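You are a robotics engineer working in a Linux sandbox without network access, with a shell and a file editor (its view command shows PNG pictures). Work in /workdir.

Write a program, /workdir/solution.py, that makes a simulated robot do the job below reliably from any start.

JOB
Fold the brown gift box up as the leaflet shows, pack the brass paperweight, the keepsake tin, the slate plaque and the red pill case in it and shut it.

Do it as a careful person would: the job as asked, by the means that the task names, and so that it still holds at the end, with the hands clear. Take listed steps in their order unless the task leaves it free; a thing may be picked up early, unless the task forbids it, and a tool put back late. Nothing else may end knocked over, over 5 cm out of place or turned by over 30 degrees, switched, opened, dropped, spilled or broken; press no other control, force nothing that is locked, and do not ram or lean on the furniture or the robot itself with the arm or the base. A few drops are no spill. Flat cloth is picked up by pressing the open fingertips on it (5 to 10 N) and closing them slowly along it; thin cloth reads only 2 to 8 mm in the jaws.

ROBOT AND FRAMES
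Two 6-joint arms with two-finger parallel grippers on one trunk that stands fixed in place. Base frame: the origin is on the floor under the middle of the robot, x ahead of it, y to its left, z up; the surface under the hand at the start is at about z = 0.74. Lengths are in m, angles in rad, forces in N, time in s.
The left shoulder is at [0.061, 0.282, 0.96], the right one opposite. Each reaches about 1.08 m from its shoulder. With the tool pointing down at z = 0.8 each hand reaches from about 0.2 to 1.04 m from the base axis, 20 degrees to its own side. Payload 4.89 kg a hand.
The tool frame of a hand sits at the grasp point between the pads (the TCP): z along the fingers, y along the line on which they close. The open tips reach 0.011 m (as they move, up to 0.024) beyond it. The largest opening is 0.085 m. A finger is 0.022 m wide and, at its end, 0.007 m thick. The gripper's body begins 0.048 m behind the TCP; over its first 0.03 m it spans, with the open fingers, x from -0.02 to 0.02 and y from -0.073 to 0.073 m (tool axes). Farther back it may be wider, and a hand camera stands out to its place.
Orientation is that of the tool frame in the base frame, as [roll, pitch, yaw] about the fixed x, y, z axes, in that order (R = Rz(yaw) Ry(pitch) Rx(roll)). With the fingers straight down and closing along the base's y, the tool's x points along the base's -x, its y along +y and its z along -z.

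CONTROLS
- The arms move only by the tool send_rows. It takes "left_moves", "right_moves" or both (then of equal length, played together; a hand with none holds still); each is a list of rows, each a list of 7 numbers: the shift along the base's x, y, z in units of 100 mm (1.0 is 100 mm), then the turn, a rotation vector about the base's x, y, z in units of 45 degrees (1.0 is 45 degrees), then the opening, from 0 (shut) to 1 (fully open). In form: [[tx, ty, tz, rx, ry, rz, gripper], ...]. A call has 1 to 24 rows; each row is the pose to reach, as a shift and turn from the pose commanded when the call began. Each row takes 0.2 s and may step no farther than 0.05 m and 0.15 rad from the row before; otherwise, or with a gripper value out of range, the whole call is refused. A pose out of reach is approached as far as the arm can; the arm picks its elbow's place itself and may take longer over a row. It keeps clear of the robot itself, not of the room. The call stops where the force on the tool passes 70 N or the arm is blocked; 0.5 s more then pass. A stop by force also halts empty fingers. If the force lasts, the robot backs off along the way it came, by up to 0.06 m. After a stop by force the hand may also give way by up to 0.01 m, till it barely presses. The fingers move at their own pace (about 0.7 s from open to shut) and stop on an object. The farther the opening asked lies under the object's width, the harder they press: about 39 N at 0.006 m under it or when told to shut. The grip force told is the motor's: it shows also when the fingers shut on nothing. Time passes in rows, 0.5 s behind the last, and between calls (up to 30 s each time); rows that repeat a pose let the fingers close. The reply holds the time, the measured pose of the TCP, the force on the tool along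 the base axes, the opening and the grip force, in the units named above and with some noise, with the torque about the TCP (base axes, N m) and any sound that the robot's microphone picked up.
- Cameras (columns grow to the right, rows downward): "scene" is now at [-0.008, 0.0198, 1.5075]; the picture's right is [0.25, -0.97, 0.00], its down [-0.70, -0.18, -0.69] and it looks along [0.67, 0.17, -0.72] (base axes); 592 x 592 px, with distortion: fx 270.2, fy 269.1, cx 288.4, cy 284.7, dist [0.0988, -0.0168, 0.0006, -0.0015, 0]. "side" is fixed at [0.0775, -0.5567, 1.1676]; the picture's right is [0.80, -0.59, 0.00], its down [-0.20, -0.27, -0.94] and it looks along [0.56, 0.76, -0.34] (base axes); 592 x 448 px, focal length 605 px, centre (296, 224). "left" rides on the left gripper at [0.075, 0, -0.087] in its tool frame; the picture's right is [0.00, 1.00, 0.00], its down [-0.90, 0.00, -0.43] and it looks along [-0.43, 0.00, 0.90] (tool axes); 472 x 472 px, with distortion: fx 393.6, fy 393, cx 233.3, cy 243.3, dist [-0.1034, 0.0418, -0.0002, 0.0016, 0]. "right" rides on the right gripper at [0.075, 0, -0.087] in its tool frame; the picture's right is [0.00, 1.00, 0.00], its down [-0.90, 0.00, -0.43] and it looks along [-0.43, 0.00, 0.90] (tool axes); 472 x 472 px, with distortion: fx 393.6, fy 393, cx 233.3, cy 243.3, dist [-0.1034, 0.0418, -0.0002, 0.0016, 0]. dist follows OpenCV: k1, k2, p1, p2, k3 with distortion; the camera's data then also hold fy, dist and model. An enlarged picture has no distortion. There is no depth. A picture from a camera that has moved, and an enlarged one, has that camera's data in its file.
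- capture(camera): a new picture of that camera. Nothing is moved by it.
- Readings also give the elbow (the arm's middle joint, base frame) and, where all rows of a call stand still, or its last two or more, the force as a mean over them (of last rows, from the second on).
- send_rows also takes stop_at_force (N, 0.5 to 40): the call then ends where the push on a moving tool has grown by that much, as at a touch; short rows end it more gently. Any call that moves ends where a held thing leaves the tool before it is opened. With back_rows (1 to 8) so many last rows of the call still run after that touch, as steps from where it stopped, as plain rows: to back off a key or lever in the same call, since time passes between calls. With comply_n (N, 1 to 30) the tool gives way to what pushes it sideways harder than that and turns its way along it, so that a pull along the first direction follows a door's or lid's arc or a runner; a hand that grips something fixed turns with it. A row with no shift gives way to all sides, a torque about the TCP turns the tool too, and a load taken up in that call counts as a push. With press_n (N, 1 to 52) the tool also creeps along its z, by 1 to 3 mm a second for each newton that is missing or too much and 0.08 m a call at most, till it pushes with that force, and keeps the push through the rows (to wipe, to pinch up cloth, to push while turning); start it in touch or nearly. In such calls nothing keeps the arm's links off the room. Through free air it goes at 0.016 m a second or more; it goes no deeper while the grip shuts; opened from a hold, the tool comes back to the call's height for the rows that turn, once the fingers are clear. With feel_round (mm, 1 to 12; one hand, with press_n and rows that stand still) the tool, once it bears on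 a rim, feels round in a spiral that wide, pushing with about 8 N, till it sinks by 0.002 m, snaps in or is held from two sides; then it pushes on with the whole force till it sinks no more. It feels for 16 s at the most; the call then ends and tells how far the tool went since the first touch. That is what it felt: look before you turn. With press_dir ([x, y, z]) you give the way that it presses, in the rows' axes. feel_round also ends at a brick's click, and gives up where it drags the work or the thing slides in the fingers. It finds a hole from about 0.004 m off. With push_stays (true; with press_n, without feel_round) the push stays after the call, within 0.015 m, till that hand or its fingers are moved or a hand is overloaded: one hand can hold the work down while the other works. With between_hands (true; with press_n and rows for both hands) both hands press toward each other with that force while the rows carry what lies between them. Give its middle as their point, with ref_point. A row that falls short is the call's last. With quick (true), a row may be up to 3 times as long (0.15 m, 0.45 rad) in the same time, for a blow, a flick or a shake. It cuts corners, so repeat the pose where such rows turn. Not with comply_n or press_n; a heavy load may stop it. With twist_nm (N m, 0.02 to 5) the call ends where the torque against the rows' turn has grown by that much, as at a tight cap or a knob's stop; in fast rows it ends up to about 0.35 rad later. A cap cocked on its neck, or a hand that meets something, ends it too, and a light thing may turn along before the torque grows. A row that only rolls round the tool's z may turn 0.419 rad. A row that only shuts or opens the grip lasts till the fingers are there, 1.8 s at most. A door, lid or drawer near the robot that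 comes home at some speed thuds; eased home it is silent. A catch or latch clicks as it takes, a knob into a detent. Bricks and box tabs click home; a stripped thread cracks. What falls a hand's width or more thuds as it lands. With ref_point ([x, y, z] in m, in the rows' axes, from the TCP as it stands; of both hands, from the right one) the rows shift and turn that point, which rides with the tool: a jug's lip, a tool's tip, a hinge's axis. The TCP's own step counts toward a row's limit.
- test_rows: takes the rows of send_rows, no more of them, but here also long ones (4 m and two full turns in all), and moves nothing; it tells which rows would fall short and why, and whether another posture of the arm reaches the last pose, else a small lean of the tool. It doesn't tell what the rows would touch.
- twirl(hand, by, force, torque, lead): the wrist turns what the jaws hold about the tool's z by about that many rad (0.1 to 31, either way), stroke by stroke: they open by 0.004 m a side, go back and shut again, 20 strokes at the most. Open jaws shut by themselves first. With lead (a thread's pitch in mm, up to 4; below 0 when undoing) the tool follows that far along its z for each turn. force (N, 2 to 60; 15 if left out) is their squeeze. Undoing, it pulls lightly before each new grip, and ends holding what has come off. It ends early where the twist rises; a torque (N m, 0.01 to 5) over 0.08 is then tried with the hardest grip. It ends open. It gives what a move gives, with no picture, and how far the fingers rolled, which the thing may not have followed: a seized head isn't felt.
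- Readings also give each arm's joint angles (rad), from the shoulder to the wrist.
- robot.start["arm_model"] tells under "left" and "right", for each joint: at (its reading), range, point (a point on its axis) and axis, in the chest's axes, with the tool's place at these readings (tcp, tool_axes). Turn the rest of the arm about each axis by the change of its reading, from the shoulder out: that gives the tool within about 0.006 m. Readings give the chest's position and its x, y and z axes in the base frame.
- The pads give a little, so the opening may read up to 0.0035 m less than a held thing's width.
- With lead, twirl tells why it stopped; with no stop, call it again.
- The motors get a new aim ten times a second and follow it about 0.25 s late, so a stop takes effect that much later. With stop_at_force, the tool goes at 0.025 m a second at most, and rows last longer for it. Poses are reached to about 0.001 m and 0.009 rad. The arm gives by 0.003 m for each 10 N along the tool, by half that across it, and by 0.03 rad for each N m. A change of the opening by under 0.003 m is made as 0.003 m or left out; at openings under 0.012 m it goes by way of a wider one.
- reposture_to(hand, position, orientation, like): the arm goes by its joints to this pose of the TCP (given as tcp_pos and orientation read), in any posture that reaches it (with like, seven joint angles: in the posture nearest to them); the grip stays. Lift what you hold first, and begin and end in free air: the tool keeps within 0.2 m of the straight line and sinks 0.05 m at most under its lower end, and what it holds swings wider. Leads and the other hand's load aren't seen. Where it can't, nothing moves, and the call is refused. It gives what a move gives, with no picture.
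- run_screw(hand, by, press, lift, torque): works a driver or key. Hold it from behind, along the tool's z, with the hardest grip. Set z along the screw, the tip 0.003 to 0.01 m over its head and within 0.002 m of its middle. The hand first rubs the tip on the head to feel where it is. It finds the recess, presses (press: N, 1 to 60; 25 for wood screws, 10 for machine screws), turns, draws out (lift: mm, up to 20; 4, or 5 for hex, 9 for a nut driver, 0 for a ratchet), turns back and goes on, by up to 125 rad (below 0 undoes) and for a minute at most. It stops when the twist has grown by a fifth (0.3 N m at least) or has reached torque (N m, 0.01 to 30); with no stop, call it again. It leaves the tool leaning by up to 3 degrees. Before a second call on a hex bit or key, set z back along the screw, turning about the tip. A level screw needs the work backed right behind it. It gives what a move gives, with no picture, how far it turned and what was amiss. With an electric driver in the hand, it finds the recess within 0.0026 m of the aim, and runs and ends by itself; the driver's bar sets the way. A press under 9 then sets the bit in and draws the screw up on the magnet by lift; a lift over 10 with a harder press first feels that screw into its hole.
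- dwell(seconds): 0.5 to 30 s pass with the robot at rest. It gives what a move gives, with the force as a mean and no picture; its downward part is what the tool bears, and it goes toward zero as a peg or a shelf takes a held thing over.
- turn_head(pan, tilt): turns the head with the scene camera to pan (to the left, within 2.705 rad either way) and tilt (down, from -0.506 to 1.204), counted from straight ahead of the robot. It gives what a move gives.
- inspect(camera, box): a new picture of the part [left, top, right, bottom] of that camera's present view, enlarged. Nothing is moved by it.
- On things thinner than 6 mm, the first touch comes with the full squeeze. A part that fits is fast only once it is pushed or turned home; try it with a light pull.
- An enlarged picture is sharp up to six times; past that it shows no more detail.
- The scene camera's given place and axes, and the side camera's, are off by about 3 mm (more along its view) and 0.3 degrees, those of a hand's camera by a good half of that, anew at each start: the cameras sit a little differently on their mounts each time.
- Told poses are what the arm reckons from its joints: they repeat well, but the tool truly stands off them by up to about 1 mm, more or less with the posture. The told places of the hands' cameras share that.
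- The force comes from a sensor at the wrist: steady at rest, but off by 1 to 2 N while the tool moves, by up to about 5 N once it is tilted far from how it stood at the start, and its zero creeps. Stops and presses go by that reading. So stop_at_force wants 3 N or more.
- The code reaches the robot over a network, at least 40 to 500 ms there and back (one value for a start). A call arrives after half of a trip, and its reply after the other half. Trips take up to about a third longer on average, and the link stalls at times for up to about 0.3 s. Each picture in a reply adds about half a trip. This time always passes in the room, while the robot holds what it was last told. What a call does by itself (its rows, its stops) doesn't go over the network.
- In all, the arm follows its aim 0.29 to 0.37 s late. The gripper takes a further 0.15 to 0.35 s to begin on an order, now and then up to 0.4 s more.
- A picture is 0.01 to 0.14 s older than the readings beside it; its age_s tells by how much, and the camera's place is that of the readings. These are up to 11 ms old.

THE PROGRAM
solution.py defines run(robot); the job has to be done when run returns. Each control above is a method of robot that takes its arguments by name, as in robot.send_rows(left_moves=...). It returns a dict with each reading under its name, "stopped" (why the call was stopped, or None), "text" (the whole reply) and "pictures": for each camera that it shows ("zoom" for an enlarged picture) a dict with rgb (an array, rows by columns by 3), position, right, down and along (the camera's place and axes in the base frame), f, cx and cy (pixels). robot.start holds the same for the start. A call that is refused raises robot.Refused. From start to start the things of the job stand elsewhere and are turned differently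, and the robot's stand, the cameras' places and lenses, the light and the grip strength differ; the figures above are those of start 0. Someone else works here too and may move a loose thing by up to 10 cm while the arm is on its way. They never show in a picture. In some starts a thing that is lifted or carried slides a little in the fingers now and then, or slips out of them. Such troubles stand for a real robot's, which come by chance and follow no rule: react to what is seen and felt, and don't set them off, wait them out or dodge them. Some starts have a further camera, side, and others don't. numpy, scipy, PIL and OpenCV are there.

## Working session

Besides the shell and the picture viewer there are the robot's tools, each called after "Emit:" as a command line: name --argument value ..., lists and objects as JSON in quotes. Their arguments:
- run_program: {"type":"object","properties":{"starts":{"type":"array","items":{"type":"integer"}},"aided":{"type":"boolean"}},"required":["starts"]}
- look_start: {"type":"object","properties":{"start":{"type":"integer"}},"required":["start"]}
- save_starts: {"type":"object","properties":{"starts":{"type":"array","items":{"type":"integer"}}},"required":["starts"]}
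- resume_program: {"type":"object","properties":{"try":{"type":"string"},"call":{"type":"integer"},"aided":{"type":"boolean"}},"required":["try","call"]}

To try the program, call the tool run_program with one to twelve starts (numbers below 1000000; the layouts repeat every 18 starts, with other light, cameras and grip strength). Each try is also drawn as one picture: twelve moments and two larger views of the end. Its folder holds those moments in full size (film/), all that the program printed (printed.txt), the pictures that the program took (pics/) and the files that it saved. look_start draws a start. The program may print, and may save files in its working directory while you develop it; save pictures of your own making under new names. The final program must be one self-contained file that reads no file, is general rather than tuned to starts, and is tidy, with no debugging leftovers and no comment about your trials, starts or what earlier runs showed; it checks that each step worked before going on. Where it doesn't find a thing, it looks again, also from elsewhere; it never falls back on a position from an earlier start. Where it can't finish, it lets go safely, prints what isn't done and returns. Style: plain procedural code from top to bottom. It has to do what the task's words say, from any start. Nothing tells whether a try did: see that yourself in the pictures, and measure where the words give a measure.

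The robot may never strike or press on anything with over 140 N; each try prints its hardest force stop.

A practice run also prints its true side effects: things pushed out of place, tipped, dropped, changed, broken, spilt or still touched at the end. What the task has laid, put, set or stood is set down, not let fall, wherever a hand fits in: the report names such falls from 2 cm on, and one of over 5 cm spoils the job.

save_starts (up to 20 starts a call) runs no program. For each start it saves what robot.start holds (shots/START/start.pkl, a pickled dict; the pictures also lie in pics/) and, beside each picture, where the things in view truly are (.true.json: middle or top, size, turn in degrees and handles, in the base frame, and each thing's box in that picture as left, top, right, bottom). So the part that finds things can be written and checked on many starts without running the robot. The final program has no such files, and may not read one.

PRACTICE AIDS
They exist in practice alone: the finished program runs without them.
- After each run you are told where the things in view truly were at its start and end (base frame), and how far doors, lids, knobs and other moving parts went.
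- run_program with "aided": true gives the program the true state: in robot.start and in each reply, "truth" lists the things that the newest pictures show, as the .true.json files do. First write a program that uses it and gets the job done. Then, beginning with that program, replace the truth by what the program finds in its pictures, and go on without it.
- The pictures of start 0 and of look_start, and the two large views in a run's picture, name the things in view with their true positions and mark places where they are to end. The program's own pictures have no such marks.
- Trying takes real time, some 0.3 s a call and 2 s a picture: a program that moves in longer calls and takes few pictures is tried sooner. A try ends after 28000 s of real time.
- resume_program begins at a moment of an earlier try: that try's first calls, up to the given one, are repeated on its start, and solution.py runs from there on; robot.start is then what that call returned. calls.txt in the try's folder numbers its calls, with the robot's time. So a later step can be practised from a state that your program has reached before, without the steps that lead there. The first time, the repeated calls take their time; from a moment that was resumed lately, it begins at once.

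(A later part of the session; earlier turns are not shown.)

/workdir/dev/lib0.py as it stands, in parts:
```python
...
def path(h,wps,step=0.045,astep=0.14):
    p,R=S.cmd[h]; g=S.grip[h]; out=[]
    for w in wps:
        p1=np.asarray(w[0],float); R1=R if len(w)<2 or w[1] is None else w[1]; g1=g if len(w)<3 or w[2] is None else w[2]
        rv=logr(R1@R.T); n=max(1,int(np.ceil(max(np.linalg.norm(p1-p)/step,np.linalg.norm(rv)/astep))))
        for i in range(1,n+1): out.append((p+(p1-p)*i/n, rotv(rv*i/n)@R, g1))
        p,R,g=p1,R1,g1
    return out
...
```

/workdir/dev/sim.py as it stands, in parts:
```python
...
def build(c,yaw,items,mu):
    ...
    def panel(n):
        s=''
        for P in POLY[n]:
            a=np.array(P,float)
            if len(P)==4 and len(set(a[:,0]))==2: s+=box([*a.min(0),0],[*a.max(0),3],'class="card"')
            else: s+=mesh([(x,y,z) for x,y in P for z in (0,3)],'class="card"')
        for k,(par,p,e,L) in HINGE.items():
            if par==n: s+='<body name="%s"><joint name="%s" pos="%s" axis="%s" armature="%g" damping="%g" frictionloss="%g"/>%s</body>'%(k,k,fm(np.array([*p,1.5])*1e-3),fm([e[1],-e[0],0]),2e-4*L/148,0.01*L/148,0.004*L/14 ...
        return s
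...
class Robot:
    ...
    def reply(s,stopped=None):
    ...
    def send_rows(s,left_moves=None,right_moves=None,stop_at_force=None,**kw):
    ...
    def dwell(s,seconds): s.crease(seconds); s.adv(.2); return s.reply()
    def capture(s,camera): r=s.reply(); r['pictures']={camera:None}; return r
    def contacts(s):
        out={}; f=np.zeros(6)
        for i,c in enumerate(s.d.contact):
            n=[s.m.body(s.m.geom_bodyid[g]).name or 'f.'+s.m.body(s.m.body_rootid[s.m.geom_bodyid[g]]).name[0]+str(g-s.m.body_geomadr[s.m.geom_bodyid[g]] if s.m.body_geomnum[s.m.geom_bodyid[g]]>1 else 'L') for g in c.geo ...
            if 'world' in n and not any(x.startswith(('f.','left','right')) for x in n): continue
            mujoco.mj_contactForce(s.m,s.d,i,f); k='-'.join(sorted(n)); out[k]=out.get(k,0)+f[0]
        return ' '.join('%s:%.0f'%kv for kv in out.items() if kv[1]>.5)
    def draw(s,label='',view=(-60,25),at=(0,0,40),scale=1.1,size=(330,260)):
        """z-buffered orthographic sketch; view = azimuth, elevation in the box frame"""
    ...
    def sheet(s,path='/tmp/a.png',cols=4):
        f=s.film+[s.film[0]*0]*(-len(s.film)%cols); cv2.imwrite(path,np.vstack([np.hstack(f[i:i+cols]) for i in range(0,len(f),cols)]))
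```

```bash
cd /workdir; cat > dev/core.py <<'E'
import numpy as np, cv2
from types import SimpleNamespace
from scipy.spatial.transform import Rotation

TABLE = 740.0
S = SimpleNamespace()
HAND = {1: 'right', -1: 'left'}

def unit(v):
    v = np.asarray(v, float)
    return v / np.linalg.norm(v)
def sin(a): return np.sin(np.radians(a))
def cos(a): return np.cos(np.radians(a))
def turn(v): return Rotation.from_rotvec(v).as_matrix()
def turn_of(R): return Rotation.from_matrix(R).as_rotvec()
def yawed(a): return turn([0, 0, np.radians(a)])

def measured(h):
    return np.array(S.reply[h + '_tcp_pos']) * 1e3, Rotation.from_euler('xyz', S.reply[h + '_orientation']).as_matrix()
def force(h): return np.array(S.reply[h + '_ft_force'])
def gap(h): return S.reply[h + '_opening'] * 1e3

def begin(robot):
    S.robot, S.reply, S.calls = robot, robot.start, 0
    S.cmd = {h: (*measured(h), min(85.0, gap(h))) for h in HAND.values()}

def tip_length(g): return np.sqrt(57.5 ** 2 - (g / 2 - 5.7) ** 2) - 32.8

def place(p): return S.origin + S.axes @ np.asarray(p, float)
def pose(p, z, x, g=0.0, dx=0.0, dy=0.0):
    z = unit(z); x = np.asarray(x, float); x = unit(x - z * (x @ z))
    R = S.axes @ np.column_stack([x, np.cross(z, x), z])
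    return place(p) - R @ [dx, dy, tip_length(g)], R, g

def rows_to(h, poses, step=45.0):
    p, R, g = S.cmd[h]; rows = []
    for p1, R1, g1 in poses:
        w = turn_of(R1 @ R.T); roll = abs(w @ R[:, 2]) > 0.9999 * np.linalg.norm(w) and np.linalg.norm(p1 - p) < 1e-6
        n = int(np.ceil(max(np.linalg.norm(p1 - p) / step, np.linalg.norm(w) / (0.4 if roll else 0.145), 1e-3)))
        rows += [(p + (p1 - p) * i / n, turn(w * i / n) @ R, g1) for i in range(1, n + 1)]
        p, R, g = p1, R1, g1
    return rows

def move(plan, step=45.0, **options):
    rows = {h: rows_to(h, poses, step) for h, poses in plan.items() if poses}
    n = max(map(len, rows.values()))
    rows = {h: r + r[-1:] * (n - len(r)) for h, r in rows.items()}
    for i in range(0, n, 24):
        args = {h + '_moves': [[*((p - S.cmd[h][0]) / 100).tolist(), *(turn_of(R @ S.cmd[h][1].T) / (np.pi / 4)).tolist(), float(np.clip(g / 85, 0, 1))]
                               for p, R, g in r[i:i + 24]] for h, r in rows.items()}
        S.reply = S.robot.send_rows(**args, **options); S.calls += 1
        ok = not S.reply['stopped']
        for h, r in rows.items():
            S.cmd[h] = r[i:i + 24][-1]
            if S.reply['stopped'] or h + ' hand out of reach' in S.reply['text']:
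                S.cmd[h] = (*measured(h), S.cmd[h][2]); ok = False
        if not ok:
            trouble()
            return False
    return True

def wait(t):
    S.reply = S.robot.dwell(seconds=t); S.calls += 1

def shifted(q, d): return q[0] + d, q[1], q[2]
def raised(h, z=130):
    p, R, g = S.cmd[h]
    return np.array([p[0], p[1], max(p[2], TABLE + z)]), R, g
def over(q, z=130): return np.array([q[0][0], q[0][1], max(q[0][2], TABLE + z)]), q[1], q[2]
E
cat > dev/dbg.py <<'E'
np.set_printoptions(suppress=True,precision=1)
SHORT={'front wall':'F','wall top':'T','inner wall':'I','back wall':'B','right side':'RS','left side':'LS','right front ear':'rf','left front ear':'lf','right back ear':'rb','left back ear':'lb','lid':'L','lid flap':'FL','right lid wing':'rw','left lid wing':'lw'}
HG={'RS':(None,(86.5,0),(1,0)),'LS':(None,(-86.5,0),(-1,0)),'F':(None,(0,-76.5),(0,-1)),'B':(None,(0,76.5),(0,1))}
OFFLINE=False
def log(*a):
    s=' '.join(map(str,a))
    if OFFLINE: print(s)
    else: open('log.txt','a').write(s+'\n')
def tr(): return {x['name'].replace('brown gift box ','').replace('brown gift box','box'):x for x in (S.reply.get('truth') or [])}
def show(tag,view=(-20,15),at=(0,-60,50),only=None):
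    T=tr(); S.A=getattr(S,'A',{}); S.A.update({n:T[k]['now'] for k,n in SHORT.items() if k in T})
    s=' '.join('%s=%.0f'%(n,T[k]['now']) for k,n in SHORT.items() if k in T and abs(T[k]['now'])>1.5 and (not only or n in only.split()))
    b=T.get('box'); bs='%d,%d y%.0f t%s'%(b['centre'][0]*1e3,b['centre'][1]*1e3,b['yaw'],b['tilt']) if b else ''
    f=' '.join(h[0].upper()+'%.0f,%.0f,%.0f'%tuple(S.axes.T@force(h)) for h in('left','right'))
    snd=[l for l in S.reply['text'].split('\n') if 'sound' in l or 'heard' in l or 'click' in l]
    log('#%d %s|%s|%s|%s'%(S.calls,tag,s,bs,f),*snd,S.robot.contacts() if OFFLINE else '')
    if OFFLINE and view: S.robot.draw(tag,view,at)
def trouble():
    t=[l for l in S.reply['text'].split('\n') if 'out of reach' in l]
    if 'as much as was asked' not in str(S.reply['stopped']): log('  !!',S.calls,str(S.reply['stopped'])[:120],' '.join(t)[:250])
def truepose():
    T=tr(); a=[]; b=[]
    for k,n in SHORT.items():
        if k in T and n in HG: a.append(HG[n][1]); b.append(np.array(T[k]['pivot'][:2])*1e3)
    a.append([0,0]); b.append(np.array(T['box']['centre'][:2])*1e3)
    a=np.array(a); b=np.array(b); am=a.mean(0); bm=b.mean(0); H=(a-am).T@(b-bm)
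    yaw=np.degrees(np.arctan2(H[0,1]-H[1,0],H[0,0]+H[1,1])) if len(a)>3 else T['box']['yaw']
    S.axes=yawed(yaw); S.origin=np.array([*(bm-S.axes[:2,:2]@am),TABLE])
def project(pic,P):
    d=np.asarray(P,float)*1e-3-np.asarray(pic['position'])
    z=d@np.asarray(pic['along']); x=d@np.asarray(pic['right'])/z; y=d@np.asarray(pic['down'])/z
    if 'dist' in pic:
        k1,k2,p1,p2,k3=pic['dist']; r2=x*x+y*y; g=1+k1*r2+k2*r2*r2+k3*r2**3
        x,y=x*g+2*p1*x*y+p2*(r2+2*x*x), y*g+p1*(r2+2*y*y)+2*p2*x*y
    return np.stack([pic['f']*x+pic['cx'],pic.get('fy',pic['f'])*y+pic['cy']],-1)
def peek(cam='side',at=(0,0,40),half=110):
    if OFFLINE: return
    if not hasattr(S,'cams'): S.cams={}
    if cam not in S.cams: S.cams[cam]=S.robot.capture(camera=cam)['pictures'][cam]; S.calls+=1
    u=project(S.cams[cam],place(at)); hy=half*(448/592 if cam=='side' else 1)
    r=S.robot.inspect(camera=cam,box=[int(x) for x in (max(0,u[0]-half),max(0,u[1]-hy),min(591,u[0]+half),min(447 if cam=='side' else 591,u[1]+hy))]); S.calls+=1
    S.reply={**S.reply,'truth':r.get('truth')}
E
cat > dev/ops.py <<'E'
DOWN = (0, 0, -1)
def hold_pose(s, u, v, z=3, lean=25, back=0):
    return pose((u, v, z), (-s * sin(lean), -sin(back), -cos(lean)), (s, 0, 0), dx=11)

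def take_hold(s, u, v, work, press=34, **k):
    """Hand s presses the card down at (u, v); the other hand goes over its work."""
    h, o = HAND[s], HAND[-s]
    q = hold_pose(s, u, v, **k)
    move({h: [raised(h)], o: [raised(o)]})
    move({h: [over(q)], o: [over(work)]})
    move({h: [shifted(q, [0, 0, 30]), shifted(q, [0, 0, 6])]})
    move({h: [shifted(q, np.array([-0.09, 0, -0.36]) * press * (0.7 if OFFLINE else 1) - [0, 0, 1])]}, step=5)

def corner(L, a): return L * cos(a) + 1.5 * sin(a), 1.5 + L * sin(a) - 1.5 * cos(a)
def pusher(root, out):
    return lambda r, z: pose((root[0] + out[0] * r, root[1] + out[1] * r, z), DOWN, (*out, 0), dx=-11)

def raise_edge(h, f, L, push, first, rest, last=90):
    move({h: [f(L + 6, 40), f(L + 5, 10), f(L + 2.7, -0.4)]})
    move({h: [f(L - push, 0)]})
    move({h: [f(corner(L, a)[0] - push, corner(L, a)[1]) for a in np.linspace(0, first, 5)[1:]]}); show('first',None)
    move({h: [f(L + 6, corner(L, first)[1]), f(L + 6, 2)]}); show('rest',None)
    drop = corner(L, rest)[1] - 2
    move({h: [f(corner(L, a)[0] - np.interp(a, [40, 70], [push, push * 0.6]), max(2, corner(L, a)[1] - drop)) for a in np.linspace(rest, last, 9)]})

def overfold(h, f, L, a1, dwell=7):
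    g = lambda a: f(corner(L, a)[0] - 4 * sin(a), corner(L, a)[1] + 1.2 * cos(a))
    arc = [g(a) for a in np.linspace(90, a1, int((a1 - 90) / 12) + 2)]
    move({h: arc}); wait(dwell); show('over',None)
    move({h: arc[::-1] + [f(32, L - 6), f(32, L + 30)]})

def fold_side(s):
    truepose(); f = pusher((s * 86.5, 0), (s, 0))
    take_hold(-s, -s * 40, 0, f(56, 40))
    raise_edge(HAND[s], f, 49.8, 7.5, 36, 13); overfold(HAND[s], f, 41, 128); show('side',None)

def fold_ear(s, e):
    truepose(); h = HAND[s]
    def f(u, v, g=85, z=30):
        """The pad of the inner finger at (u, v)."""
        return pose((s * (u + g / 2), e * v, z), DOWN, (0, -1, 0), g)
    move({h: [raised(h, 100), over(f(138, 113), 100), f(138, 113), f(105, 113)]}); show('ear in',(e*60,60),(s*60,e*70,40))
    for w in ((85,110),(66,98),(54,80),(52,62),(54,44)):
        move({h:[f(*w)]}); show('sweep',(e*60,60),(s*60,e*70,40))
    move({h:[f(58,44,85,22)]})
    for g in (70,55,40,30,22):
        move({h:[f(np.interp(g,[22,70],[66,58]),44,g,22)]})
    wait(6); show('pinch',(e*60,60),(s*60,e*70,40))
    move({h:[f(50,44,70,22),f(50,44,70,80)]}); show('ear',(e*60,60),(s*60,e*70,40))
E
cat > dev/off.py <<'E'
import sys; sys.path.insert(0,'/workdir/dev')
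import sim
for f in ('core','dbg','ops'): exec(open('/workdir/dev/%s.py'%f).read())
OFFLINE=True
def new(**k):
    r=sim.Robot(**k); begin(r); truepose(); return r
E
cat > /tmp/t.py <<'E'
exec(open('/workdir/dev/off.py').read())
r=new(pre=dict(RS=126,LS=126))
take_hold(-1,-40,0,pose((130,-110,100),DOWN,(0,-1,0)))
fold_ear(1,-1); r.sheet()
E
python3 /tmp/t.py
```

```text
#5 ear in|RS=90 LS=75 rf=3|529,100 y-90 t0|L0,3,28 R1,-0,1 box-f.l0:28 f.r1-rf:1
#6 sweep|F=-2 RS=109 LS=75 rf=7|529,100 y-90 t1|L-0,3,30 R5,-2,0 box-f.l0:30 F-rf:4 T-rf:10 f.r1-rf:5 B-rb:6
#7 sweep|F=-4 T=2 RS=121 LS=75 rf=7 rb=-3|531,103 y-91 t1|L-9,7,32 R20,-13,5 box-rf:67 box-rb:17 box-f.l0:32 F-rf:67 T-rf:17 f.r1-rf:21 B-rb:9
#8 sweep|RS=130 LS=75 rf=-2 rb=-13|533,107 y-92 t0|L-12,9,28 R19,-10,10 box-rf:115 box-rb:116 box-f.l0:28 F-rf:87 f.r1-rf:19 B-rb:9
#9 sweep|RS=134 LS=75 rf=-15 rb=-17|533,107 y-92 t0|L-11,8,28 R13,-8,11 box-rf:127 box-rb:142 box-f.l0:28 RS-f.r1:17 F-rf:10 f.r1-rf:1 B-rb:7
#10 sweep|RS=133 LS=75 rf=-15 rb=-16|533,107 y-92 t0|L-11,8,28 R12,-9,12 box-rf:121 box-rb:136 box-f.l0:28 RS-f.r1:17 F-rf:9 B-rb:7
#17 pinch|RS=127 LS=75 rf=-9 rb=-10|533,107 y-92 t0|L-8,6,28 R12,-1,14 box-rf:83 box-rb:94 box-f.l0:28 RS-f.r1:18 F-rf:9 B-rb:9
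#18 ear|RS=82 LS=75|532,108 y-92 t0|L-10,4,28 R0,0,0 box-f.l0:28
```

View /tmp/a.png

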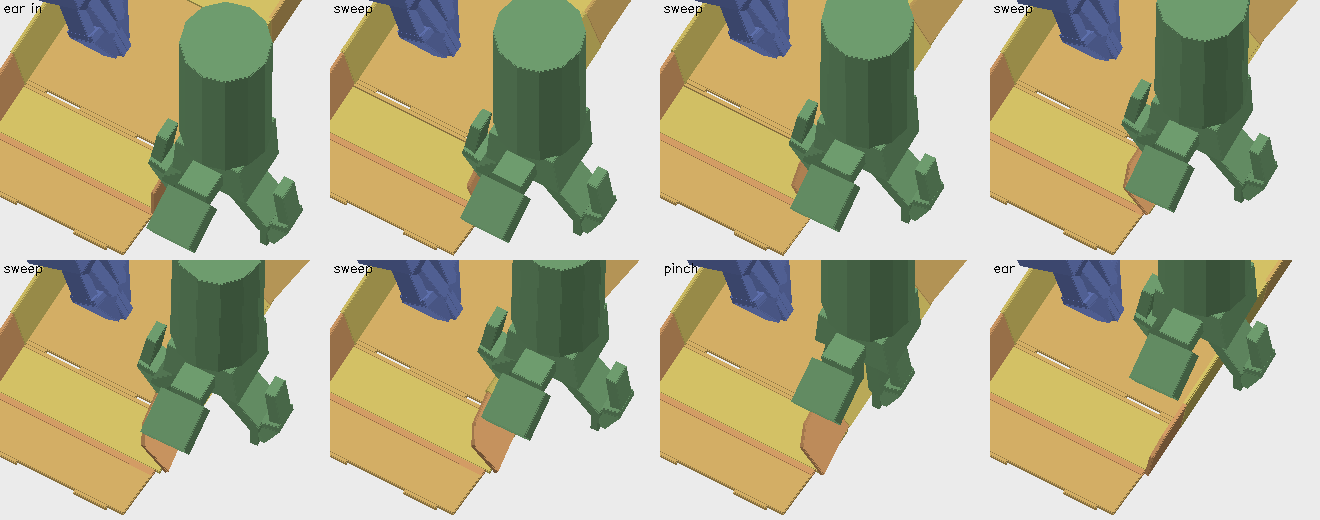

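```bash
cd /workdir; python3 -c "
import sys; sys.path.insert(0,'dev'); from util import *
m=start(2)['arm_model']
for h in ('left','right'):
    print(h, type(m[h]), m[h] if h=='right' else '')
" | cut -c1-2500
python3 - <<'E'
s=open('/workdir/dev/ops.py').read()
s=s[:s.index('def fold_ear')]+'''def ear_pose(s, e, b, z=8, r=44, lean=6):
    d = np.array([-s * sin(b), e * cos(b), 0]); m = np.array([-s * cos(b), -e * sin(b), 0])
    return pose(np.array([s * 87.5, e * 73.5, z]) + r * d - 1.5 * m, m * sin(lean) + DOWN, m, dx=11)

def fold_ear(s, e, last=146):
    truepose(); h = HAND[s]; V=dict(view=(e*90,10),at=(s*60,e*70,40))
    start = shifted(ear_pose(s, e, 0), S.axes @ [s * 24, 0, 0])
    move({h: [raised(h, 100), over(start, 100), start]}); show('ear in',**V)
    for b in (0,30,60,90,120):
        move({h: [ear_pose(s, e, x) for x in (b-15,b) if x>=0]}); show('sweep',**V)
    move({h: [ear_pose(s, e, x) for x in (135,last)]})
    wait(6); show('over',**V)
    move({h: [ear_pose(s, e, x) for x in np.linspace(last, 75, 6)[1:]]+[over(ear_pose(s,e,75),100)]}); show('ear',**V)
'''
open('/workdir/dev/ops.py','w').write(s)
E
python3 /tmp/t.py
```

```text
left <class 'dict'> 
right <class 'dict'> {'at': [-0.10699, 0.05515, 0.0, 1.94412, 1.99962, 1.57149, -0.10699], 'range': [[-2.96706, 2.96706], [-1.65806, 1.95477], [0.0, 0.0], [0.03491, 2.86234], [-1.15192, 4.76475], [-2.96706, 2.96706], [-3.05433, 3.05433]], 'point': [[0.06, -0.42, 0.0], [0.0747, -0.2828, 0.0], [0.0747, -0.2828, 0.0], [0.0841, -0.4155, 0.4244], [0.4386, -0.4536, 0.2615], [0.4521, -0.3274, 0.2615], [0.5516, -0.3381, 0.1615]], 'axis': [[0.0, 0.0, 1.0], [0.1068, 0.9943, 0.0], [0.0, 0.0, 0.0], [0.1068, 0.9943, 0.0], [-0.1068, -0.9943, 0.0], [-0.9943, 0.1068, -0.0003], [0.0003, -0.0006, -1.0]], 'slides': [False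, False, False, False, False, False, False], 'tcp': [0.5516, -0.3382, 0.0195], 'tool_axes': [[-1.0, 0.0, -0.0003], [0.0, 1.0, -0.0006], [0.0003, -0.0006, -1.0]]}
#5 ear in|RS=75 LS=75|529,100 y-90 t0|L0,2,28 R0,0,0 box-f.l0:28
#6 sweep|RS=91 LS=75 rf=4|529,100 y-90 t0|L0,2,28 R1,-0,5 box-f.l0:28 f.rL-rf:5
#7 sweep|RS=92 LS=75 rf=26|529,100 y-90 t0|L-0,2,28 R4,-3,4 box-f.l0:28 F-rf:5 f.rL-rf:5 f.r0-rf:2
#8 sweep|RS=91 LS=75 rf=58|529,100 y-90 t0|L-0,2,28 R1,-3,5 box-f.l0:28 F-rf:2 f.rL-rf:5 f.r0-rf:1
#9 sweep|RS=91 LS=75 rf=89|529,100 y-90 t0|L-0,2,28 R-0,-2,5 box-rf:2 box-f.l0:28 f.rL-rf:5 f.r0-rf:1
#10 sweep|RS=91 LS=75 rf=120|529,100 y-90 t0|L-0,2,28 R-1,-1,5 box-rf:2 box-f.l0:28 f.rL-rf:5
#12 over|RS=91 LS=75 rf=147|529,100 y-90 t0|L-0,2,28 R-1,-1,5 box-rf:1 box-f.l0:28 f.rL-rf:5
#13 ear|RS=77 LS=75 rf=87|529,100 y-90 t0|L-0,1,28 R0,0,0 box-f.l0:28
```

```bash
cd /workdir
python3 - <<'E'
s=open('/workdir/dev/ops.py').read()
s=s[:s.index('def ear_pose')]+'''def ear_pose(s, e, b, r=44):
    d = np.array([-s * sin(b), e * cos(b), 0]); m = np.array([-s * cos(b), -e * sin(b), 0])
    lean = np.interp(b, [100, 146], [14, 6])
    return pose(np.array([s * 88, e * 73.5, 10 + 11 * sin(b)]) + r * d - 1.5 * m, m * tan(lean) + DOWN, e * m, dx=e * 11)

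def fold_ear(s, e, last=146):
    truepose(); h = HAND[s]; V=dict(view=None)
    start = shifted(ear_pose(s, e, 0), S.axes @ [s * 22, 0, 0])
    move({h: [raised(h, 100), over(start, 100), start]})
    move({h: [ear_pose(s, e, x) for x in np.linspace(0, last, 12)]})
    wait(6); show('over',**V)
    move({h: [ear_pose(s, e, x) for x in np.linspace(last, 75, 6)[1:]]+[over(ear_pose(s,e,75),100)]}); show('ear',**V)

def raise_front(s):
    truepose(); h = HAND[s]; f = pusher((0, -76.5), (0, -1))
    raise_edge(h, f, 105.8, 5, 28, 9); show('F up')
    return f
'''
open('/workdir/dev/ops.py','w').write(s)
s=open('/workdir/dev/core.py').read()
s=s.replace("def turn(v)","def tan(a): return np.tan(np.radians(a))\ndef turn(v)")
s=s.replace("""    for p1, R1, g1 in poses:
        w =""","""    for p1, R1, g1 in unwound(S.cmd[h], poses):
        w =""")
s=s.replace("def rows_to","""def bearing(R): return np.degrees(np.arctan2(-R[1, 0], -R[0, 0]))
def unwound(last, poses):
    for q in poses:
        a, b = bearing(last[1]), bearing(q[1])
        if abs(a - b) > 150:
            yield (last[0] + q[0]) / 2, yawed((a + b) / 2) @ np.diag([-1.0, 1, -1]), q[2]
        yield q
        last = q

def rows_to""")
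open('/workdir/dev/core.py','w').write(s)
E
cat > /tmp/t.py <<'E'
exec(open('/workdir/dev/off.py').read())
r=new(pre=dict(RS=126,LS=126,lf=140,lb=140,rb=140))
take_hold(-1,-40,30,pose((130,-110,100),DOWN,(0,-1,0)))
fold_ear(1,-1)
f=pusher((0,-76.5),(0,-1))
move({'right':[over(f(110,40))]})
raise_front(1)
V=dict(view=(-10,10),at=(0,-60,60),only='F T I RS rf')
for w in ((-15,95),(-30,90),(-40,80),(-45,70),(-45,60),(-40,50),(-35,40)):
    move({'right':[f(*w)]}); show('%d %d'%w,**V)
r.sheet()
E
python3 /tmp/t.py
```

```text
#7 over|RS=77 LS=76 rf=145 lf=84 rb=84 lb=84|529,100 y-90 t0|L-0,1,28 R-1,-1,0 box-f.l0:28 f.r0-rf:1
#8 ear|RS=76 LS=76 rf=88 lf=84 rb=84 lb=84|529,100 y-90 t0|L-0,1,28 R0,0,0 box-f.l0:28
#12 first|RS=76 LS=76 rf=87 lf=84 rb=84 lb=84|530,100 y-90 t0|L-0,2,28 R0,0,0 box-f.l0:28
#13 rest|RS=76 LS=76 rf=87 lf=84 rb=84 lb=84|530,100 y-90 t0|L-0,1,28 R0,0,0 box-f.l0:28
#14 F up|T=5 RS=76 LS=76 rf=87 lf=84 rb=84 lb=84|531,100 y-90 t0|L-0,4,28 R0,0,0 box-f.l0:28
#15 -15 95|T=5 RS=76 rf=87|531,100 y-90 t0|L-0,4,28 R0,0,0 box-f.l0:28
#16 -30 90|T=5 RS=76 rf=87|531,100 y-90 t0|L-0,4,28 R0,0,0 box-f.l0:28
#17 -40 80|T=5 RS=76 rf=87|531,100 y-90 t0|L-0,3,28 R0,0,0 box-f.l0:28
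#18 -45 70|T=5 RS=76 rf=87|531,100 y-90 t0|L-0,3,28 R0,0,0 box-f.l0:28
#19 -45 60|T=5 RS=76 rf=87|531,100 y-90 t0|L-0,3,28 R0,0,0 box-f.l0:28
#20 -40 50|T=5 RS=76 rf=87|531,100 y-90 t0|L-0,3,28 R0,0,0 box-f.l0:28
#21 -35 40|T=5 RS=76 rf=87|531,100 y-90 t0|L-0,3,28 R0,0,0 box-f.l0:28
```

View /tmp/a.png

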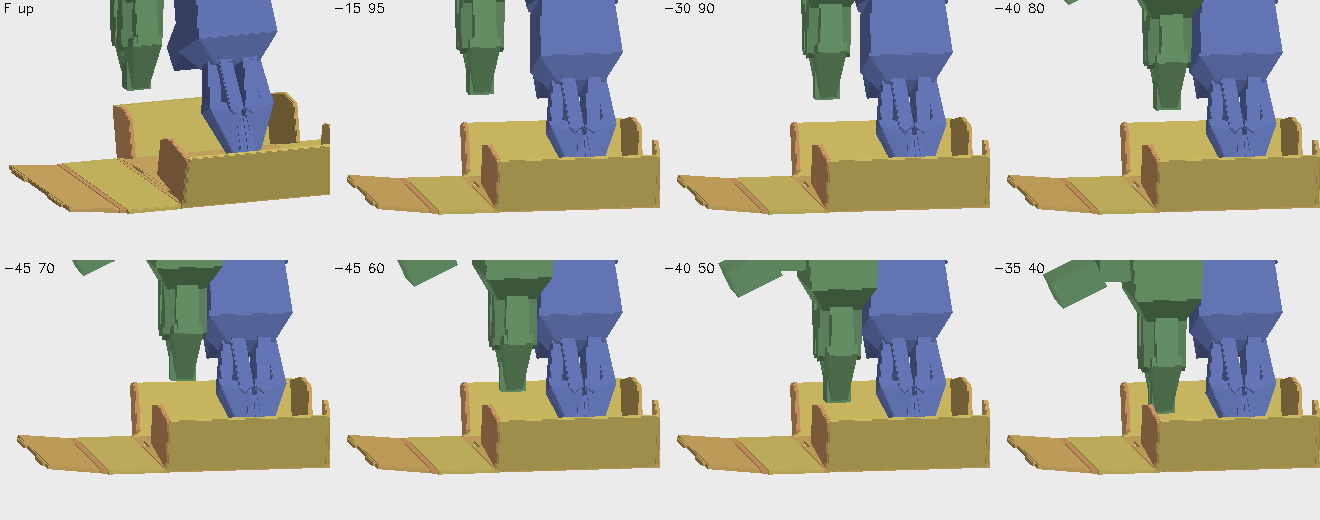

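```bash
cd /workdir; cat > /tmp/t.py <<'E'
exec(open('/workdir/dev/off.py').read())
for push in (5,8):
    r=new(pre=dict(RS=126,LS=126,lf=140,lb=140,rb=140,rf=140))
    f=pusher((0,-76.5),(0,-1)); h='right'; L=105.8
    take_hold(-1,-40,30,f(110,40)); truepose()
    V=dict(view=None,only='F T I')
    move({h: [f(L + 6, 40), f(L + 5, 10), f(L + 2.7, -0.4)]}); show('down',**V)
    move({h: [f(L - push, 0)]}); show('in',**V)
    for a in (1,2,4,7,14,21,28):
        move({h: [f(corner(L, a)[0] - push, corner(L, a)[1])]}); show(str(a),**V)
E
python3 /tmp/t.py
```

```text
#5 down||529,99 y-90 t0|L-0,3,28 R0,-0,1 f.r0-world:1 box-f.l0:28
#6 in||530,99 y-90 t0|L-0,3,28 R0,-12,0 box-f.l0:28 I-f.r0:12
#7 1||530,99 y-90 t0|L-0,3,28 R1,-12,-0 box-f.l0:28 I-f.r0:12
#8 2||530,99 y-90 t0|L-0,3,28 R1,-11,-0 box-f.l0:28 I-f.r0:11
#9 4|F=2 T=2|530,99 y-90 t0|L-0,3,28 R1,-11,0 box-f.l0:28 I-f.r0:13
#10 7|F=4 T=3 I=3|530,99 y-90 t0|L-0,3,28 R1,-11,0 box-f.l0:28 I-f.r0:10
#11 14|F=8 T=6 I=6|530,100 y-90 t0|L-0,3,28 R1,-10,0 box-f.l0:28 I-f.r0:9
#12 21|F=12 T=9 I=8|530,100 y-90 t0|L-0,3,28 R1,-8,0 box-f.l0:28 I-f.r0:7
#13 28||530,100 y-90 t0|L-0,3,28 R0,0,0 box-f.l0:28
#5 down||529,99 y-90 t0|L-0,3,28 R0,-0,1 f.r0-world:1 box-f.l0:28
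#6 in||531,100 y-90 t0|L-0,5,28 R2,-16,0 box-f.l0:28 I-f.r0:16
#7 1||531,100 y-90 t0|L-0,6,28 R2,-16,-0 box-f.l0:28 I-f.r0:16
#8 2||531,100 y-90 t0|L-1,6,28 R2,-15,0 box-f.l0:28 I-f.r0:15
#9 4|F=2 T=2 I=2|531,100 y-90 t0|L-1,6,28 R1,-15,0 box-f.l0:28 I-f.r0:15
#10 7|F=4 T=3 I=3|531,100 y-90 t0|L-1,6,28 R1,-15,1 box-f.l0:28 I-f.r0:14
#11 14|F=7 T=7 I=7|531,100 y-90 t0|L-1,6,28 R1,-13,1 box-f.l0:28 I-f.r0:13
#12 21|F=12 T=10 I=9|531,100 y-90 t0|L-1,6,28 R1,-11,1 box-f.l0:28 I-f.r0:10
#13 28||531,100 y-90 t0|L-1,5,28 R0,0,0 box-f.l0:28
```

```bash
cd /workdir; sed -i 's/0.01\*L\/148,0.004\*L\/148/0.01*L\/148,0.02*L\/148/' dev/sim.py
cat > /tmp/t.py <<'E'
exec(open('/workdir/dev/off.py').read())
r=new(pre=dict(RS=126,LS=126,lf=140,lb=140,rb=140,rf=140))
f=pusher((0,-76.5),(0,-1)); h='right'; L=105.8
take_hold(-1,-40,30,f(110,40)); truepose()
V=dict(view=(-10,8),at=(0,-90,45),only='F T I RS rf')
move({h: [f(L + 6, 40), f(L + 5, 10), f(L + 2.7, -0.4)]})
move({h: [f(L - 6, 0)]})
move({h: [f(corner(L, a)[0] - 6, corner(L, a)[1]) for a in (5,10,15)]}); show('first',**V)
move({h: [f(L + 5, 25), f(L + 5, 0)]}); show('rest',**V)
k=pusher((0,-131.5),(0,-1)); K=51
move({h:[k(K-6,0)]})
for a in (15,30,50,70,90):
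    move({h:[k(corner(K,x)[0]-6,max(0,corner(K,x)[1]-5)) for x in (a-8,a)]}); show('k%d'%a,**V)
g = lambda a: k(corner(42, a)[0] - 4 * sin(a), 3+corner(42, a)[1] + 1.2 * cos(a))
for a in (110,130,150,160):
    move({h:[g(a-10),g(a)]}); show('k%d'%a,**V)
wait(7)
move({h:[g(a) for a in (150,135,120,105,90)]+[k(25,36)]}); show('rest',**V)
r.sheet()
E
python3 /tmp/t.py
```

```text
#7 first|F=9 T=7 I=6 RS=76 rf=84|530,99 y-90 t0|L-0,4,28 R1,-11,1 box-f.l0:28 I-f.r0:11
#8 rest|RS=76 rf=84|530,99 y-90 t0|L-0,4,28 R0,0,0 box-f.l0:28
#10 k15|F=3 T=2 I=2 RS=76 rf=84|531,99 y-90 t0|L-0,4,28 R1,-14,0 box-f.l0:28 I-f.r0:14
#11 k30|F=5 T=7 I=6 RS=76 rf=84|532,99 y-90 t0|L-1,6,28 R2,-18,2 box-f.l0:28 I-f.r0:18
#12 k50|F=2 T=22 I=17 RS=76 rf=84|533,100 y-89 t0|L-1,9,28 R3,-18,6 box-f.l0:28 I-f.r0:18
#13 k70|T=30 I=36 RS=76 rf=84|533,100 y-89 t0|L-1,9,28 R2,-12,13 box-f.l0:28 I-f.r0:17
#14 k90|T=28 I=63 RS=76 rf=84|533,100 y-89 t0|L-1,8,28 R1,-5,13 box-f.l0:28 I-f.r0:13
#15 k110|T=25 I=84 RS=76 rf=84|533,100 y-89 t0|L-1,8,28 R0,-0,16 box-f.l0:28 I-f.r0:16
#16 k130|T=22 I=107 RS=76 rf=84|533,100 y-89 t0|L-1,7,28 R-0,5,13 box-f.l0:28 I-f.r0:15
#17 k150|T=25 I=126 RS=76 rf=84|533,100 y-89 t0|L-1,7,28 R0,-1,4 box-f.l0:28 I-f.r0:4
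#18 k160|T=25 I=135 RS=76 rf=84|533,100 y-89 t0|L-1,6,28 R-0,0,4 box-f.l0:28 I-f.r0:4
#20 rest|T=16 I=87 RS=76 rf=84|533,100 y-89 t0|L-1,5,28 R0,0,0 box-f.l0:28
```

View /tmp/a.png

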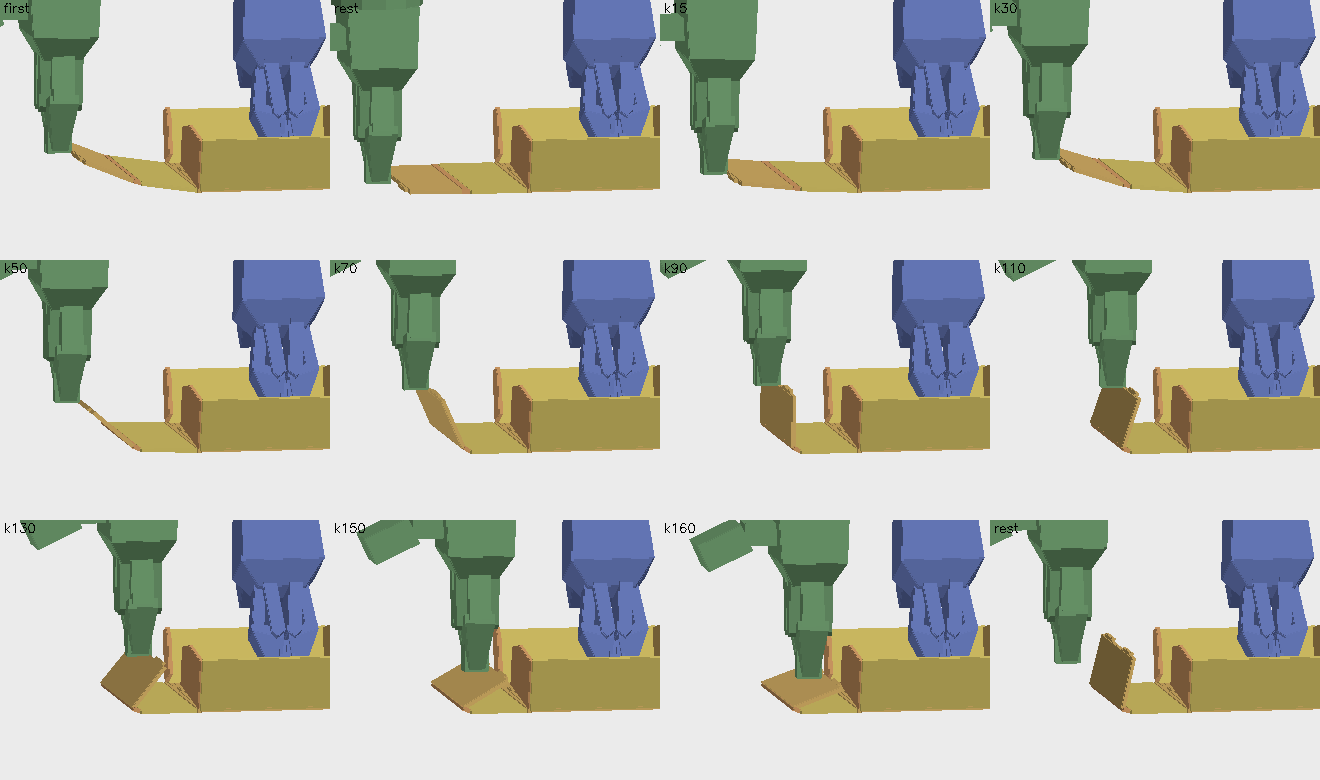

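```bash
cd /workdir; cat > dev/mk.py <<'E'
"""mk.py [try call]: solution.py = core+dbg+ops+exp; with try/call embeds the commanded poses for resume_program"""
import sys,json
src=''.join(open('/workdir/dev/%s.py'%f).read()+'\n' for f in ('core','dbg','ops','exp'))
st=None
if len(sys.argv)>2:
    L=[json.loads(l) for l in open('/workdir/runs/%s/state.txt'%sys.argv[1])]; st=[x for x in L if x['calls']<=int(sys.argv[2])][-1]; st['calls']=int(sys.argv[2])
open('/workdir/solution.py','w').write(src+'RESUME=%r\n'%st)
E
cat >> dev/dbg.py <<'E'
def keep():
    if OFFLINE or not hasattr(S,'origin'): return
    import json; open('state.txt','a').write(json.dumps(dict(calls=S.calls,origin=S.origin.tolist(),axes=S.axes.tolist(),cmd={h:[q[0].tolist(),q[1].tolist(),float(q[2])] for h,q in S.cmd.items()}))+'\n')
def boot(robot):
    begin(robot)
    if RESUME:
        S.calls=RESUME['calls']; S.origin=np.array(RESUME['origin']); S.axes=np.array(RESUME['axes']); S.cmd={h:(np.array(q[0]),np.array(q[1]),q[2]) for h,q in RESUME['cmd'].items()}
    else:
        robot.capture(camera='scene'); S.calls+=1; wait(.5); truepose()
E
python3 - <<'E'
s=open('/workdir/dev/core.py').read()
s=s.replace("        if not ok:\n","        keep()\n        if not ok:\n")
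open('/workdir/dev/core.py','w').write(s)
s=open('/workdir/dev/ops.py').read()
s=s[:s.index('def raise_front')]+'''def curl_front(s):
    h = HAND[s]; f = pusher((0, -76.5), (0, -1)); L = 105.8; V=dict(view=None)
    truepose(); move({h: [over(f(L + 6, 40))]})
    move({h: [f(L + 6, 40), f(L + 5, 10), f(L + 2.7, -0.4)]})
    move({h: [f(L - 6, 0)]}); show('in',**V)
    move({h: [f(corner(L, a)[0] - 6, corner(L, a)[1]) for a in (5, 10, 15)]}); show('first',**V)
    move({h: [f(L + 5, 25), f(L + 5, 0)]}); show('rest',**V)
    k = pusher((0, -131.5), (0, -1)); K = 51
    move({h: [k(K - 6, 0)]})
    for a in (15,30,50,70,90):
        move({h:[k(corner(K,x)[0]-np.interp(x,[40,80],[6,4]),max(0,corner(K,x)[1]-6)) for x in (a-8,a)]}); show('k%d'%a,**V)
    g = lambda a: k(corner(40, a)[0] - 4 * sin(a), 3 + corner(40, a)[1] + 1.2 * cos(a))
    for a in (110,130,150):
        move({h:[g(a-10),g(a)]}); show('k%d'%a,**V)
    wait(7)
    move({h:[g(a) for a in (135,120,105,90)]+[k(25,36)]}); show('rest',**V)
'''
open('/workdir/dev/ops.py','w').write(s)
E
cat > dev/exp.py <<'E'
def run(robot):
    boot(robot)
    fold_side(1); fold_side(-1); peek()
    fold_ear(-1,1); fold_ear(-1,-1); peek()
    take_hold(-1,-40,30,ear_pose(1,1,0)); show('held')
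    fold_ear(1,1); fold_ear(1,-1); peek(at=(0,-60,30))
    curl_front(1); peek(at=(0,-60,30))
E
python3 dev/mk.py
```

```text
(no output)
```

Emit:
run_program --starts '[2]' --aided true

```text
start 2: the program ran to its end; ended at 177 s after 68 calls; force stops 0; side effects: gift box is still touched; picture: runs/018_start2/film.png
truly, at the start (base frame, m): brown gift box middle [0.534, 0.083, 0.741], turned -95.0 degrees; brass paperweight middle [0.603, -0.203, 0.748], turned 76.0 degrees; brown gift box inside top [0.536, 0.082, 0.743], turned -95.0 degrees; keepsake tin middle [0.497, -0.188, 0.749], turned -98.0 degrees; slate plaque middle [0.695, -0.197, 0.748], turned -159.0 degrees; red pill case middle [0.77, -0.308, 0.748], turned -66.0 degrees; brown gift box left back ear middle [0.644, 0.186, 0.741], turned to 0.0 degrees (shut 90.0, open 0.0); brown gift box left lid wing middle [0.744, 0.167, 0.741], turned to 0.0 degrees (shut 90.0, open 0.0); brown gift box back wall middle [0.636, 0.074, 0.741], turned to -0.0 degrees (shut 90.0, open 0.0); brown gift box lid middle [0.732, 0.066, 0.741], turned to 0.0 degrees (shut 90.0, open 0.0); blue column middle [0.598, -0.51, 0.767], turned -90.0 degrees; brown gift box left side middle [0.543, 0.194, 0.741], turned to -0.0 degrees (shut 90.0, open 0.0); brown gift box lid flap middle [0.825, 0.059, 0.741], turned to 0.0 degrees (shut 90.0, open 0.0); gold star middle [0.488, -0.53, 0.77], turned -90.0 degrees; brown gift box right lid wing middle [0.727, -0.035, 0.741], turned to 0.0 degrees (shut 90.0, open 0.0); brown gift box right back ear middle [0.626, -0.037, 0.741], turned to 0.0 degrees (shut 90.0, open 0.0)
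truly, at the end (base frame, m): brown gift box middle [0.537, 0.083, 0.741], turned -94.0 degrees; brass paperweight middle [0.603, -0.203, 0.748], turned 76.0 degrees; keepsake tin middle [0.497, -0.188, 0.749], turned -98.0 degrees; slate plaque middle [0.695, -0.197, 0.748], turned -159.0 degrees; red pill case middle [0.77, -0.308, 0.748], turned -66.0 degrees; brown gift box inner wall middle [0.4, 0.092, 0.767], turned to 83.3 degrees (shut 90.0, open 0.0); brown gift box left back ear middle [0.617, 0.146, 0.775], turned to 83.2 degrees (shut 90.0, open 0.0); brown gift box left side middle [0.543, 0.178, 0.766], turned to 70.4 degrees (shut 90.0, open 0.0); brown gift box wall top middle [0.406, 0.092, 0.742], turned to 1.4 degrees (shut 90.0, open 0.0); brown gift box back wall middle [0.639, 0.076, 0.741], turned to 0.0 degrees (shut 90.0, open 0.0); brown gift box front wall middle [0.434, 0.09, 0.742], turned to 0.4 degrees (shut 90.0, open 0.0); brown gift box left front ear middle [0.465, 0.155, 0.775], turned to 83.2 degrees (shut 90.0, open 0.0); brown gift box right back ear middle [0.608, 0.011, 0.775], turned to 84.6 degrees (shut 90.0, open 0.0); brown gift box right front ear middle [0.456, 0.021, 0.775], turned to 84.0 degrees (shut 90.0, open 0.0); brown gift box right side middle [0.53, -0.011, 0.766], turned to 71.9 degrees (shut 90.0, open 0.0); brown gift box lid middle [0.735, 0.07, 0.742], turned to -0.0 degrees (shut 90.0, open 0.0)
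truly, parts that move: brown gift box left back ear turns from 90 (shut) to 0 (open) degrees: 0 at the start, 0 to 142 on the way, 83.2 at the end; brown gift box left lid wing turns from 90 (shut) to 0 (open) degrees: 0 at the start, 0 to 0 on the way, 0 at the end; brown gift box back wall turns from 90 (shut) to 0 (open) degrees: -0 at the start, -0 to -0 on the way, 0 at the end; brown gift box lid turns from 90 (shut) to 0 (open) degrees: 0 at the start, 0 to 0 on the way, -0 at the end; brown gift box left side turns from 90 (shut) to 0 (open) degrees: -0 at the start, -0 to 125.8 on the way, 70.4 at the end; brown gift box lid flap turns from 90 (shut) to 0 (open) degrees: 0 at the start, 0 to 0 on the way, 0 at the end; brown gift box right lid wing turns from 90 (shut) to 0 (open) degrees: 0 at the start, 0 to 0 on the way, 0 at the end; brown gift box right back ear turns from 90 (shut) to 0 (open) degrees: 0 at the start, 0 to 143.7 on the way, 84.6 at the end
```

```bash
cd /workdir; d=$(ls -d runs/*|tail -1); cat $d/log.txt; ls $d/pics | grep zoom.png; tail -2 $d/calls.txt | cut -c1-200
```

```text
#9 first|RS=37|534,85 y-95 t0|L-6,-4,29 R12,1,4 
#10 rest|RS=13|534,85 y-95 t0|L-7,-4,28 R-0,-0,0 
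#13 over|RS=128|535,85 y-95 t0|L-5,-4,29 R3,-0,1 
#14 side|RS=75|535,85 y-95 t0|L-5,-4,29 R0,0,-0 
#21 first|RS=75 LS=6|534,82 y-95 t0|L-0,0,-0 R8,-2,26 
#22 rest|RS=75 LS=6|534,82 y-95 t0|L0,0,-0 R8,-2,26 
#25 over|RS=75 LS=126|534,81 y-95 t0|L-2,1,3 R9,-1,26 
#26 side|RS=75 LS=74|534,81 y-95 t0|L-0,0,-0 R9,-1,25 
#32 over|RS=75 LS=71 lb=142|534,82 y-95 t0|L1,1,0 R6,-1,25 
#33 ear|RS=75 LS=71 lb=83|534,82 y-95 t0|L1,-1,-0 R6,-0,25 
#36 over|RS=75 LS=70 lf=142 lb=83|534,83 y-94 t0|L0,-0,-0 R4,-1,25 
#37 ear|RS=75 LS=70 lf=83 lb=83|534,83 y-94 t0|L-1,1,-1 R4,-1,25 
#42 held|RS=75 LS=70 lf=83 lb=83|533,83 y-94 t0|L0,-3,30 R-0,-0,-1 
#45 over|RS=71 LS=70 lf=83 rb=144 lb=83|533,83 y-94 t0|L1,-3,29 R-0,1,0 
#46 ear|RS=71 LS=70 lf=83 rb=85 lb=83|533,83 y-94 t0|L0,-3,29 R-0,-0,-0 
#49 over|RS=72 LS=70 rf=143 lf=83 rb=85 lb=83|533,83 y-94 t0|L0,-2,29 R-0,-0,0 
#50 ear|RS=72 LS=70 rf=84 lf=83 rb=85 lb=83|533,83 y-94 t0|L-0,-3,30 R0,0,-1 
#54 in|RS=72 LS=70 rf=84 lf=83 rb=85 lb=83|535,83 y-94 t0|L-1,1,28 R1,-14,2 
#55 first|F=6 T=9 I=8 RS=72 LS=70 rf=84 lf=83 rb=85 lb=83|536,83 y-94 t0|L-1,2,28 R0,-9,1 
#56 rest|RS=72 LS=70 rf=84 lf=83 rb=85 lb=83|536,83 y-94 t0|L-1,2,28 R-0,-0,0 
#58 k15|F=2 RS=72 LS=70 rf=84 lf=83 rb=85 lb=83|536,83 y-94 t0|L-1,3,27 R1,-15,0 
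#59 k30|T=11 I=11 RS=72 LS=70 rf=84 lf=83 rb=85 lb=83|537,83 y-94 t0|L-1,5,27 R3,-16,3 
#60 k50|T=13 I=33 RS=72 LS=70 rf=84 lf=83 rb=85 lb=83|537,83 y-94 t0|L-1,6,27 R4,-16,10 
#61 k70|T=8 I=63 RS=72 LS=70 rf=84 lf=83 rb=85 lb=83|537,83 y-94 t0|L-1,5,27 R4,-8,12 
#62 k90|T=7 I=86 RS=72 LS=70 rf=84 lf=83 rb=85 lb=83|537,83 y-94 t0|L-1,5,27 R2,-3,10 
#63 k110|T=5 I=107 RS=72 LS=70 rf=84 lf=83 rb=85 lb=83|537,83 y-94 t0|L-1,5,27 R3,1,11 
#64 k130|T=4 I=125 RS=72 LS=70 rf=84 lf=83 rb=85 lb=83|537,83 y-94 t0|L-1,4,28 R1,4,9 
#65 k150|T=8 I=140 RS=72 LS=70 rf=84 lf=83 rb=85 lb=83|537,83 y-94 t0|L-1,4,28 R0,-1,3 
#67 rest|I=83 RS=72 LS=70 rf=84 lf=83 rb=85 lb=83|537,83 y-94 t0|L-1,4,27 R0,0,0 
036_zoom.png
052_zoom.png
071_zoom.png
091_zoom.png
67 176.6 s send_rows
68 176.8 s inspect
```

View /workdir/runs/018_start2/pics/091_zoom.png

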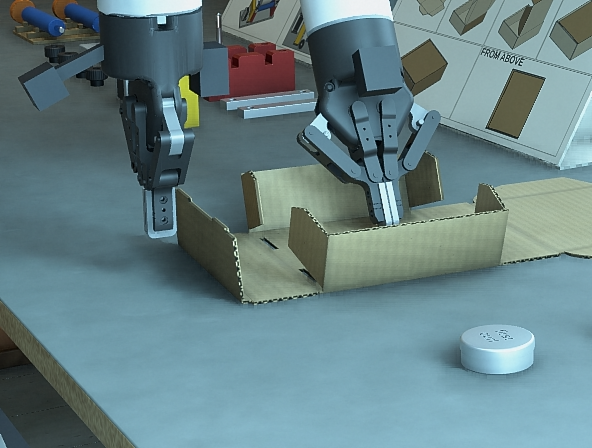

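```bash
cd /workdir
cat > /tmp/t.py <<'E'
exec(open('/workdir/dev/off.py').read())
r=new(pre=dict(RS=119,LS=119,lf=140,lb=140,rb=140,rf=140,I=140))
f=pusher((0,-76.5),(0,-1)); h='right'; L=58.5
take_hold(-1,-40,30,f(80,60)); truepose()
V=dict(view=(-10,8),at=(0,-80,45),only='F T I RS rf')
move({h: [f(L + 15, 60), f(L + 12, 10), f(L + 8, 0)]})
move({h: [f(L - 4, 0)]}); show('in',**V)
for a in (10,20,30,45,60,75,90):
    move({h:[f(corner(L,x)[0]-np.interp(x,[30,80],[4,0]),max(0,corner(L,x)[1]-np.interp(x,[10,60],[3,14]))) for x in (a-7,a)]}); show('k%d'%a,**V)
r.sheet()
E
python3 /tmp/t.py
```

```text
#6 in|I=99 RS=71 rf=84|529,100 y-90 t0|L-0,3,28 R0,-11,28 box-f.l0:28 I-f.rL:25 I-f.r0:16
#7 k10|I=99 RS=71 rf=84|530,100 y-90 t0|L-0,3,28 R0,-12,7 box-f.l0:28 I-f.rL:5 I-f.r0:14
#8 k20|F=5 T=4 I=109 RS=71 rf=84|530,100 y-90 t0|L-0,3,28 R0,-10,0 box-f.l0:28 I-f.r0:9
#9 k30|F=4 T=4 I=115 RS=71 rf=84|530,100 y-90 t0|L-0,3,28 R0,-5,0 box-f.l0:28 I-f.r0:4
#10 k45|F=4 T=4 I=119 RS=71 rf=84|530,100 y-90 t0|L-0,3,28 R0,-3,0 box-f.l0:28 I-f.r0:3
#11 k60|F=3 T=5 I=125 RS=71 rf=84|530,100 y-90 t0|L-0,3,28 R0,-3,1 box-f.l0:28 I-f.r0:2
#12 k75|T=3 I=115 RS=71 rf=84|530,100 y-90 t0|L-0,2,28 R0,-1,2 box-f.l0:28 I-f.r0:2
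#13 k90|I=91 RS=71 rf=84|530,100 y-90 t0|L-0,2,28 R0,0,0 box-f.l0:28
```

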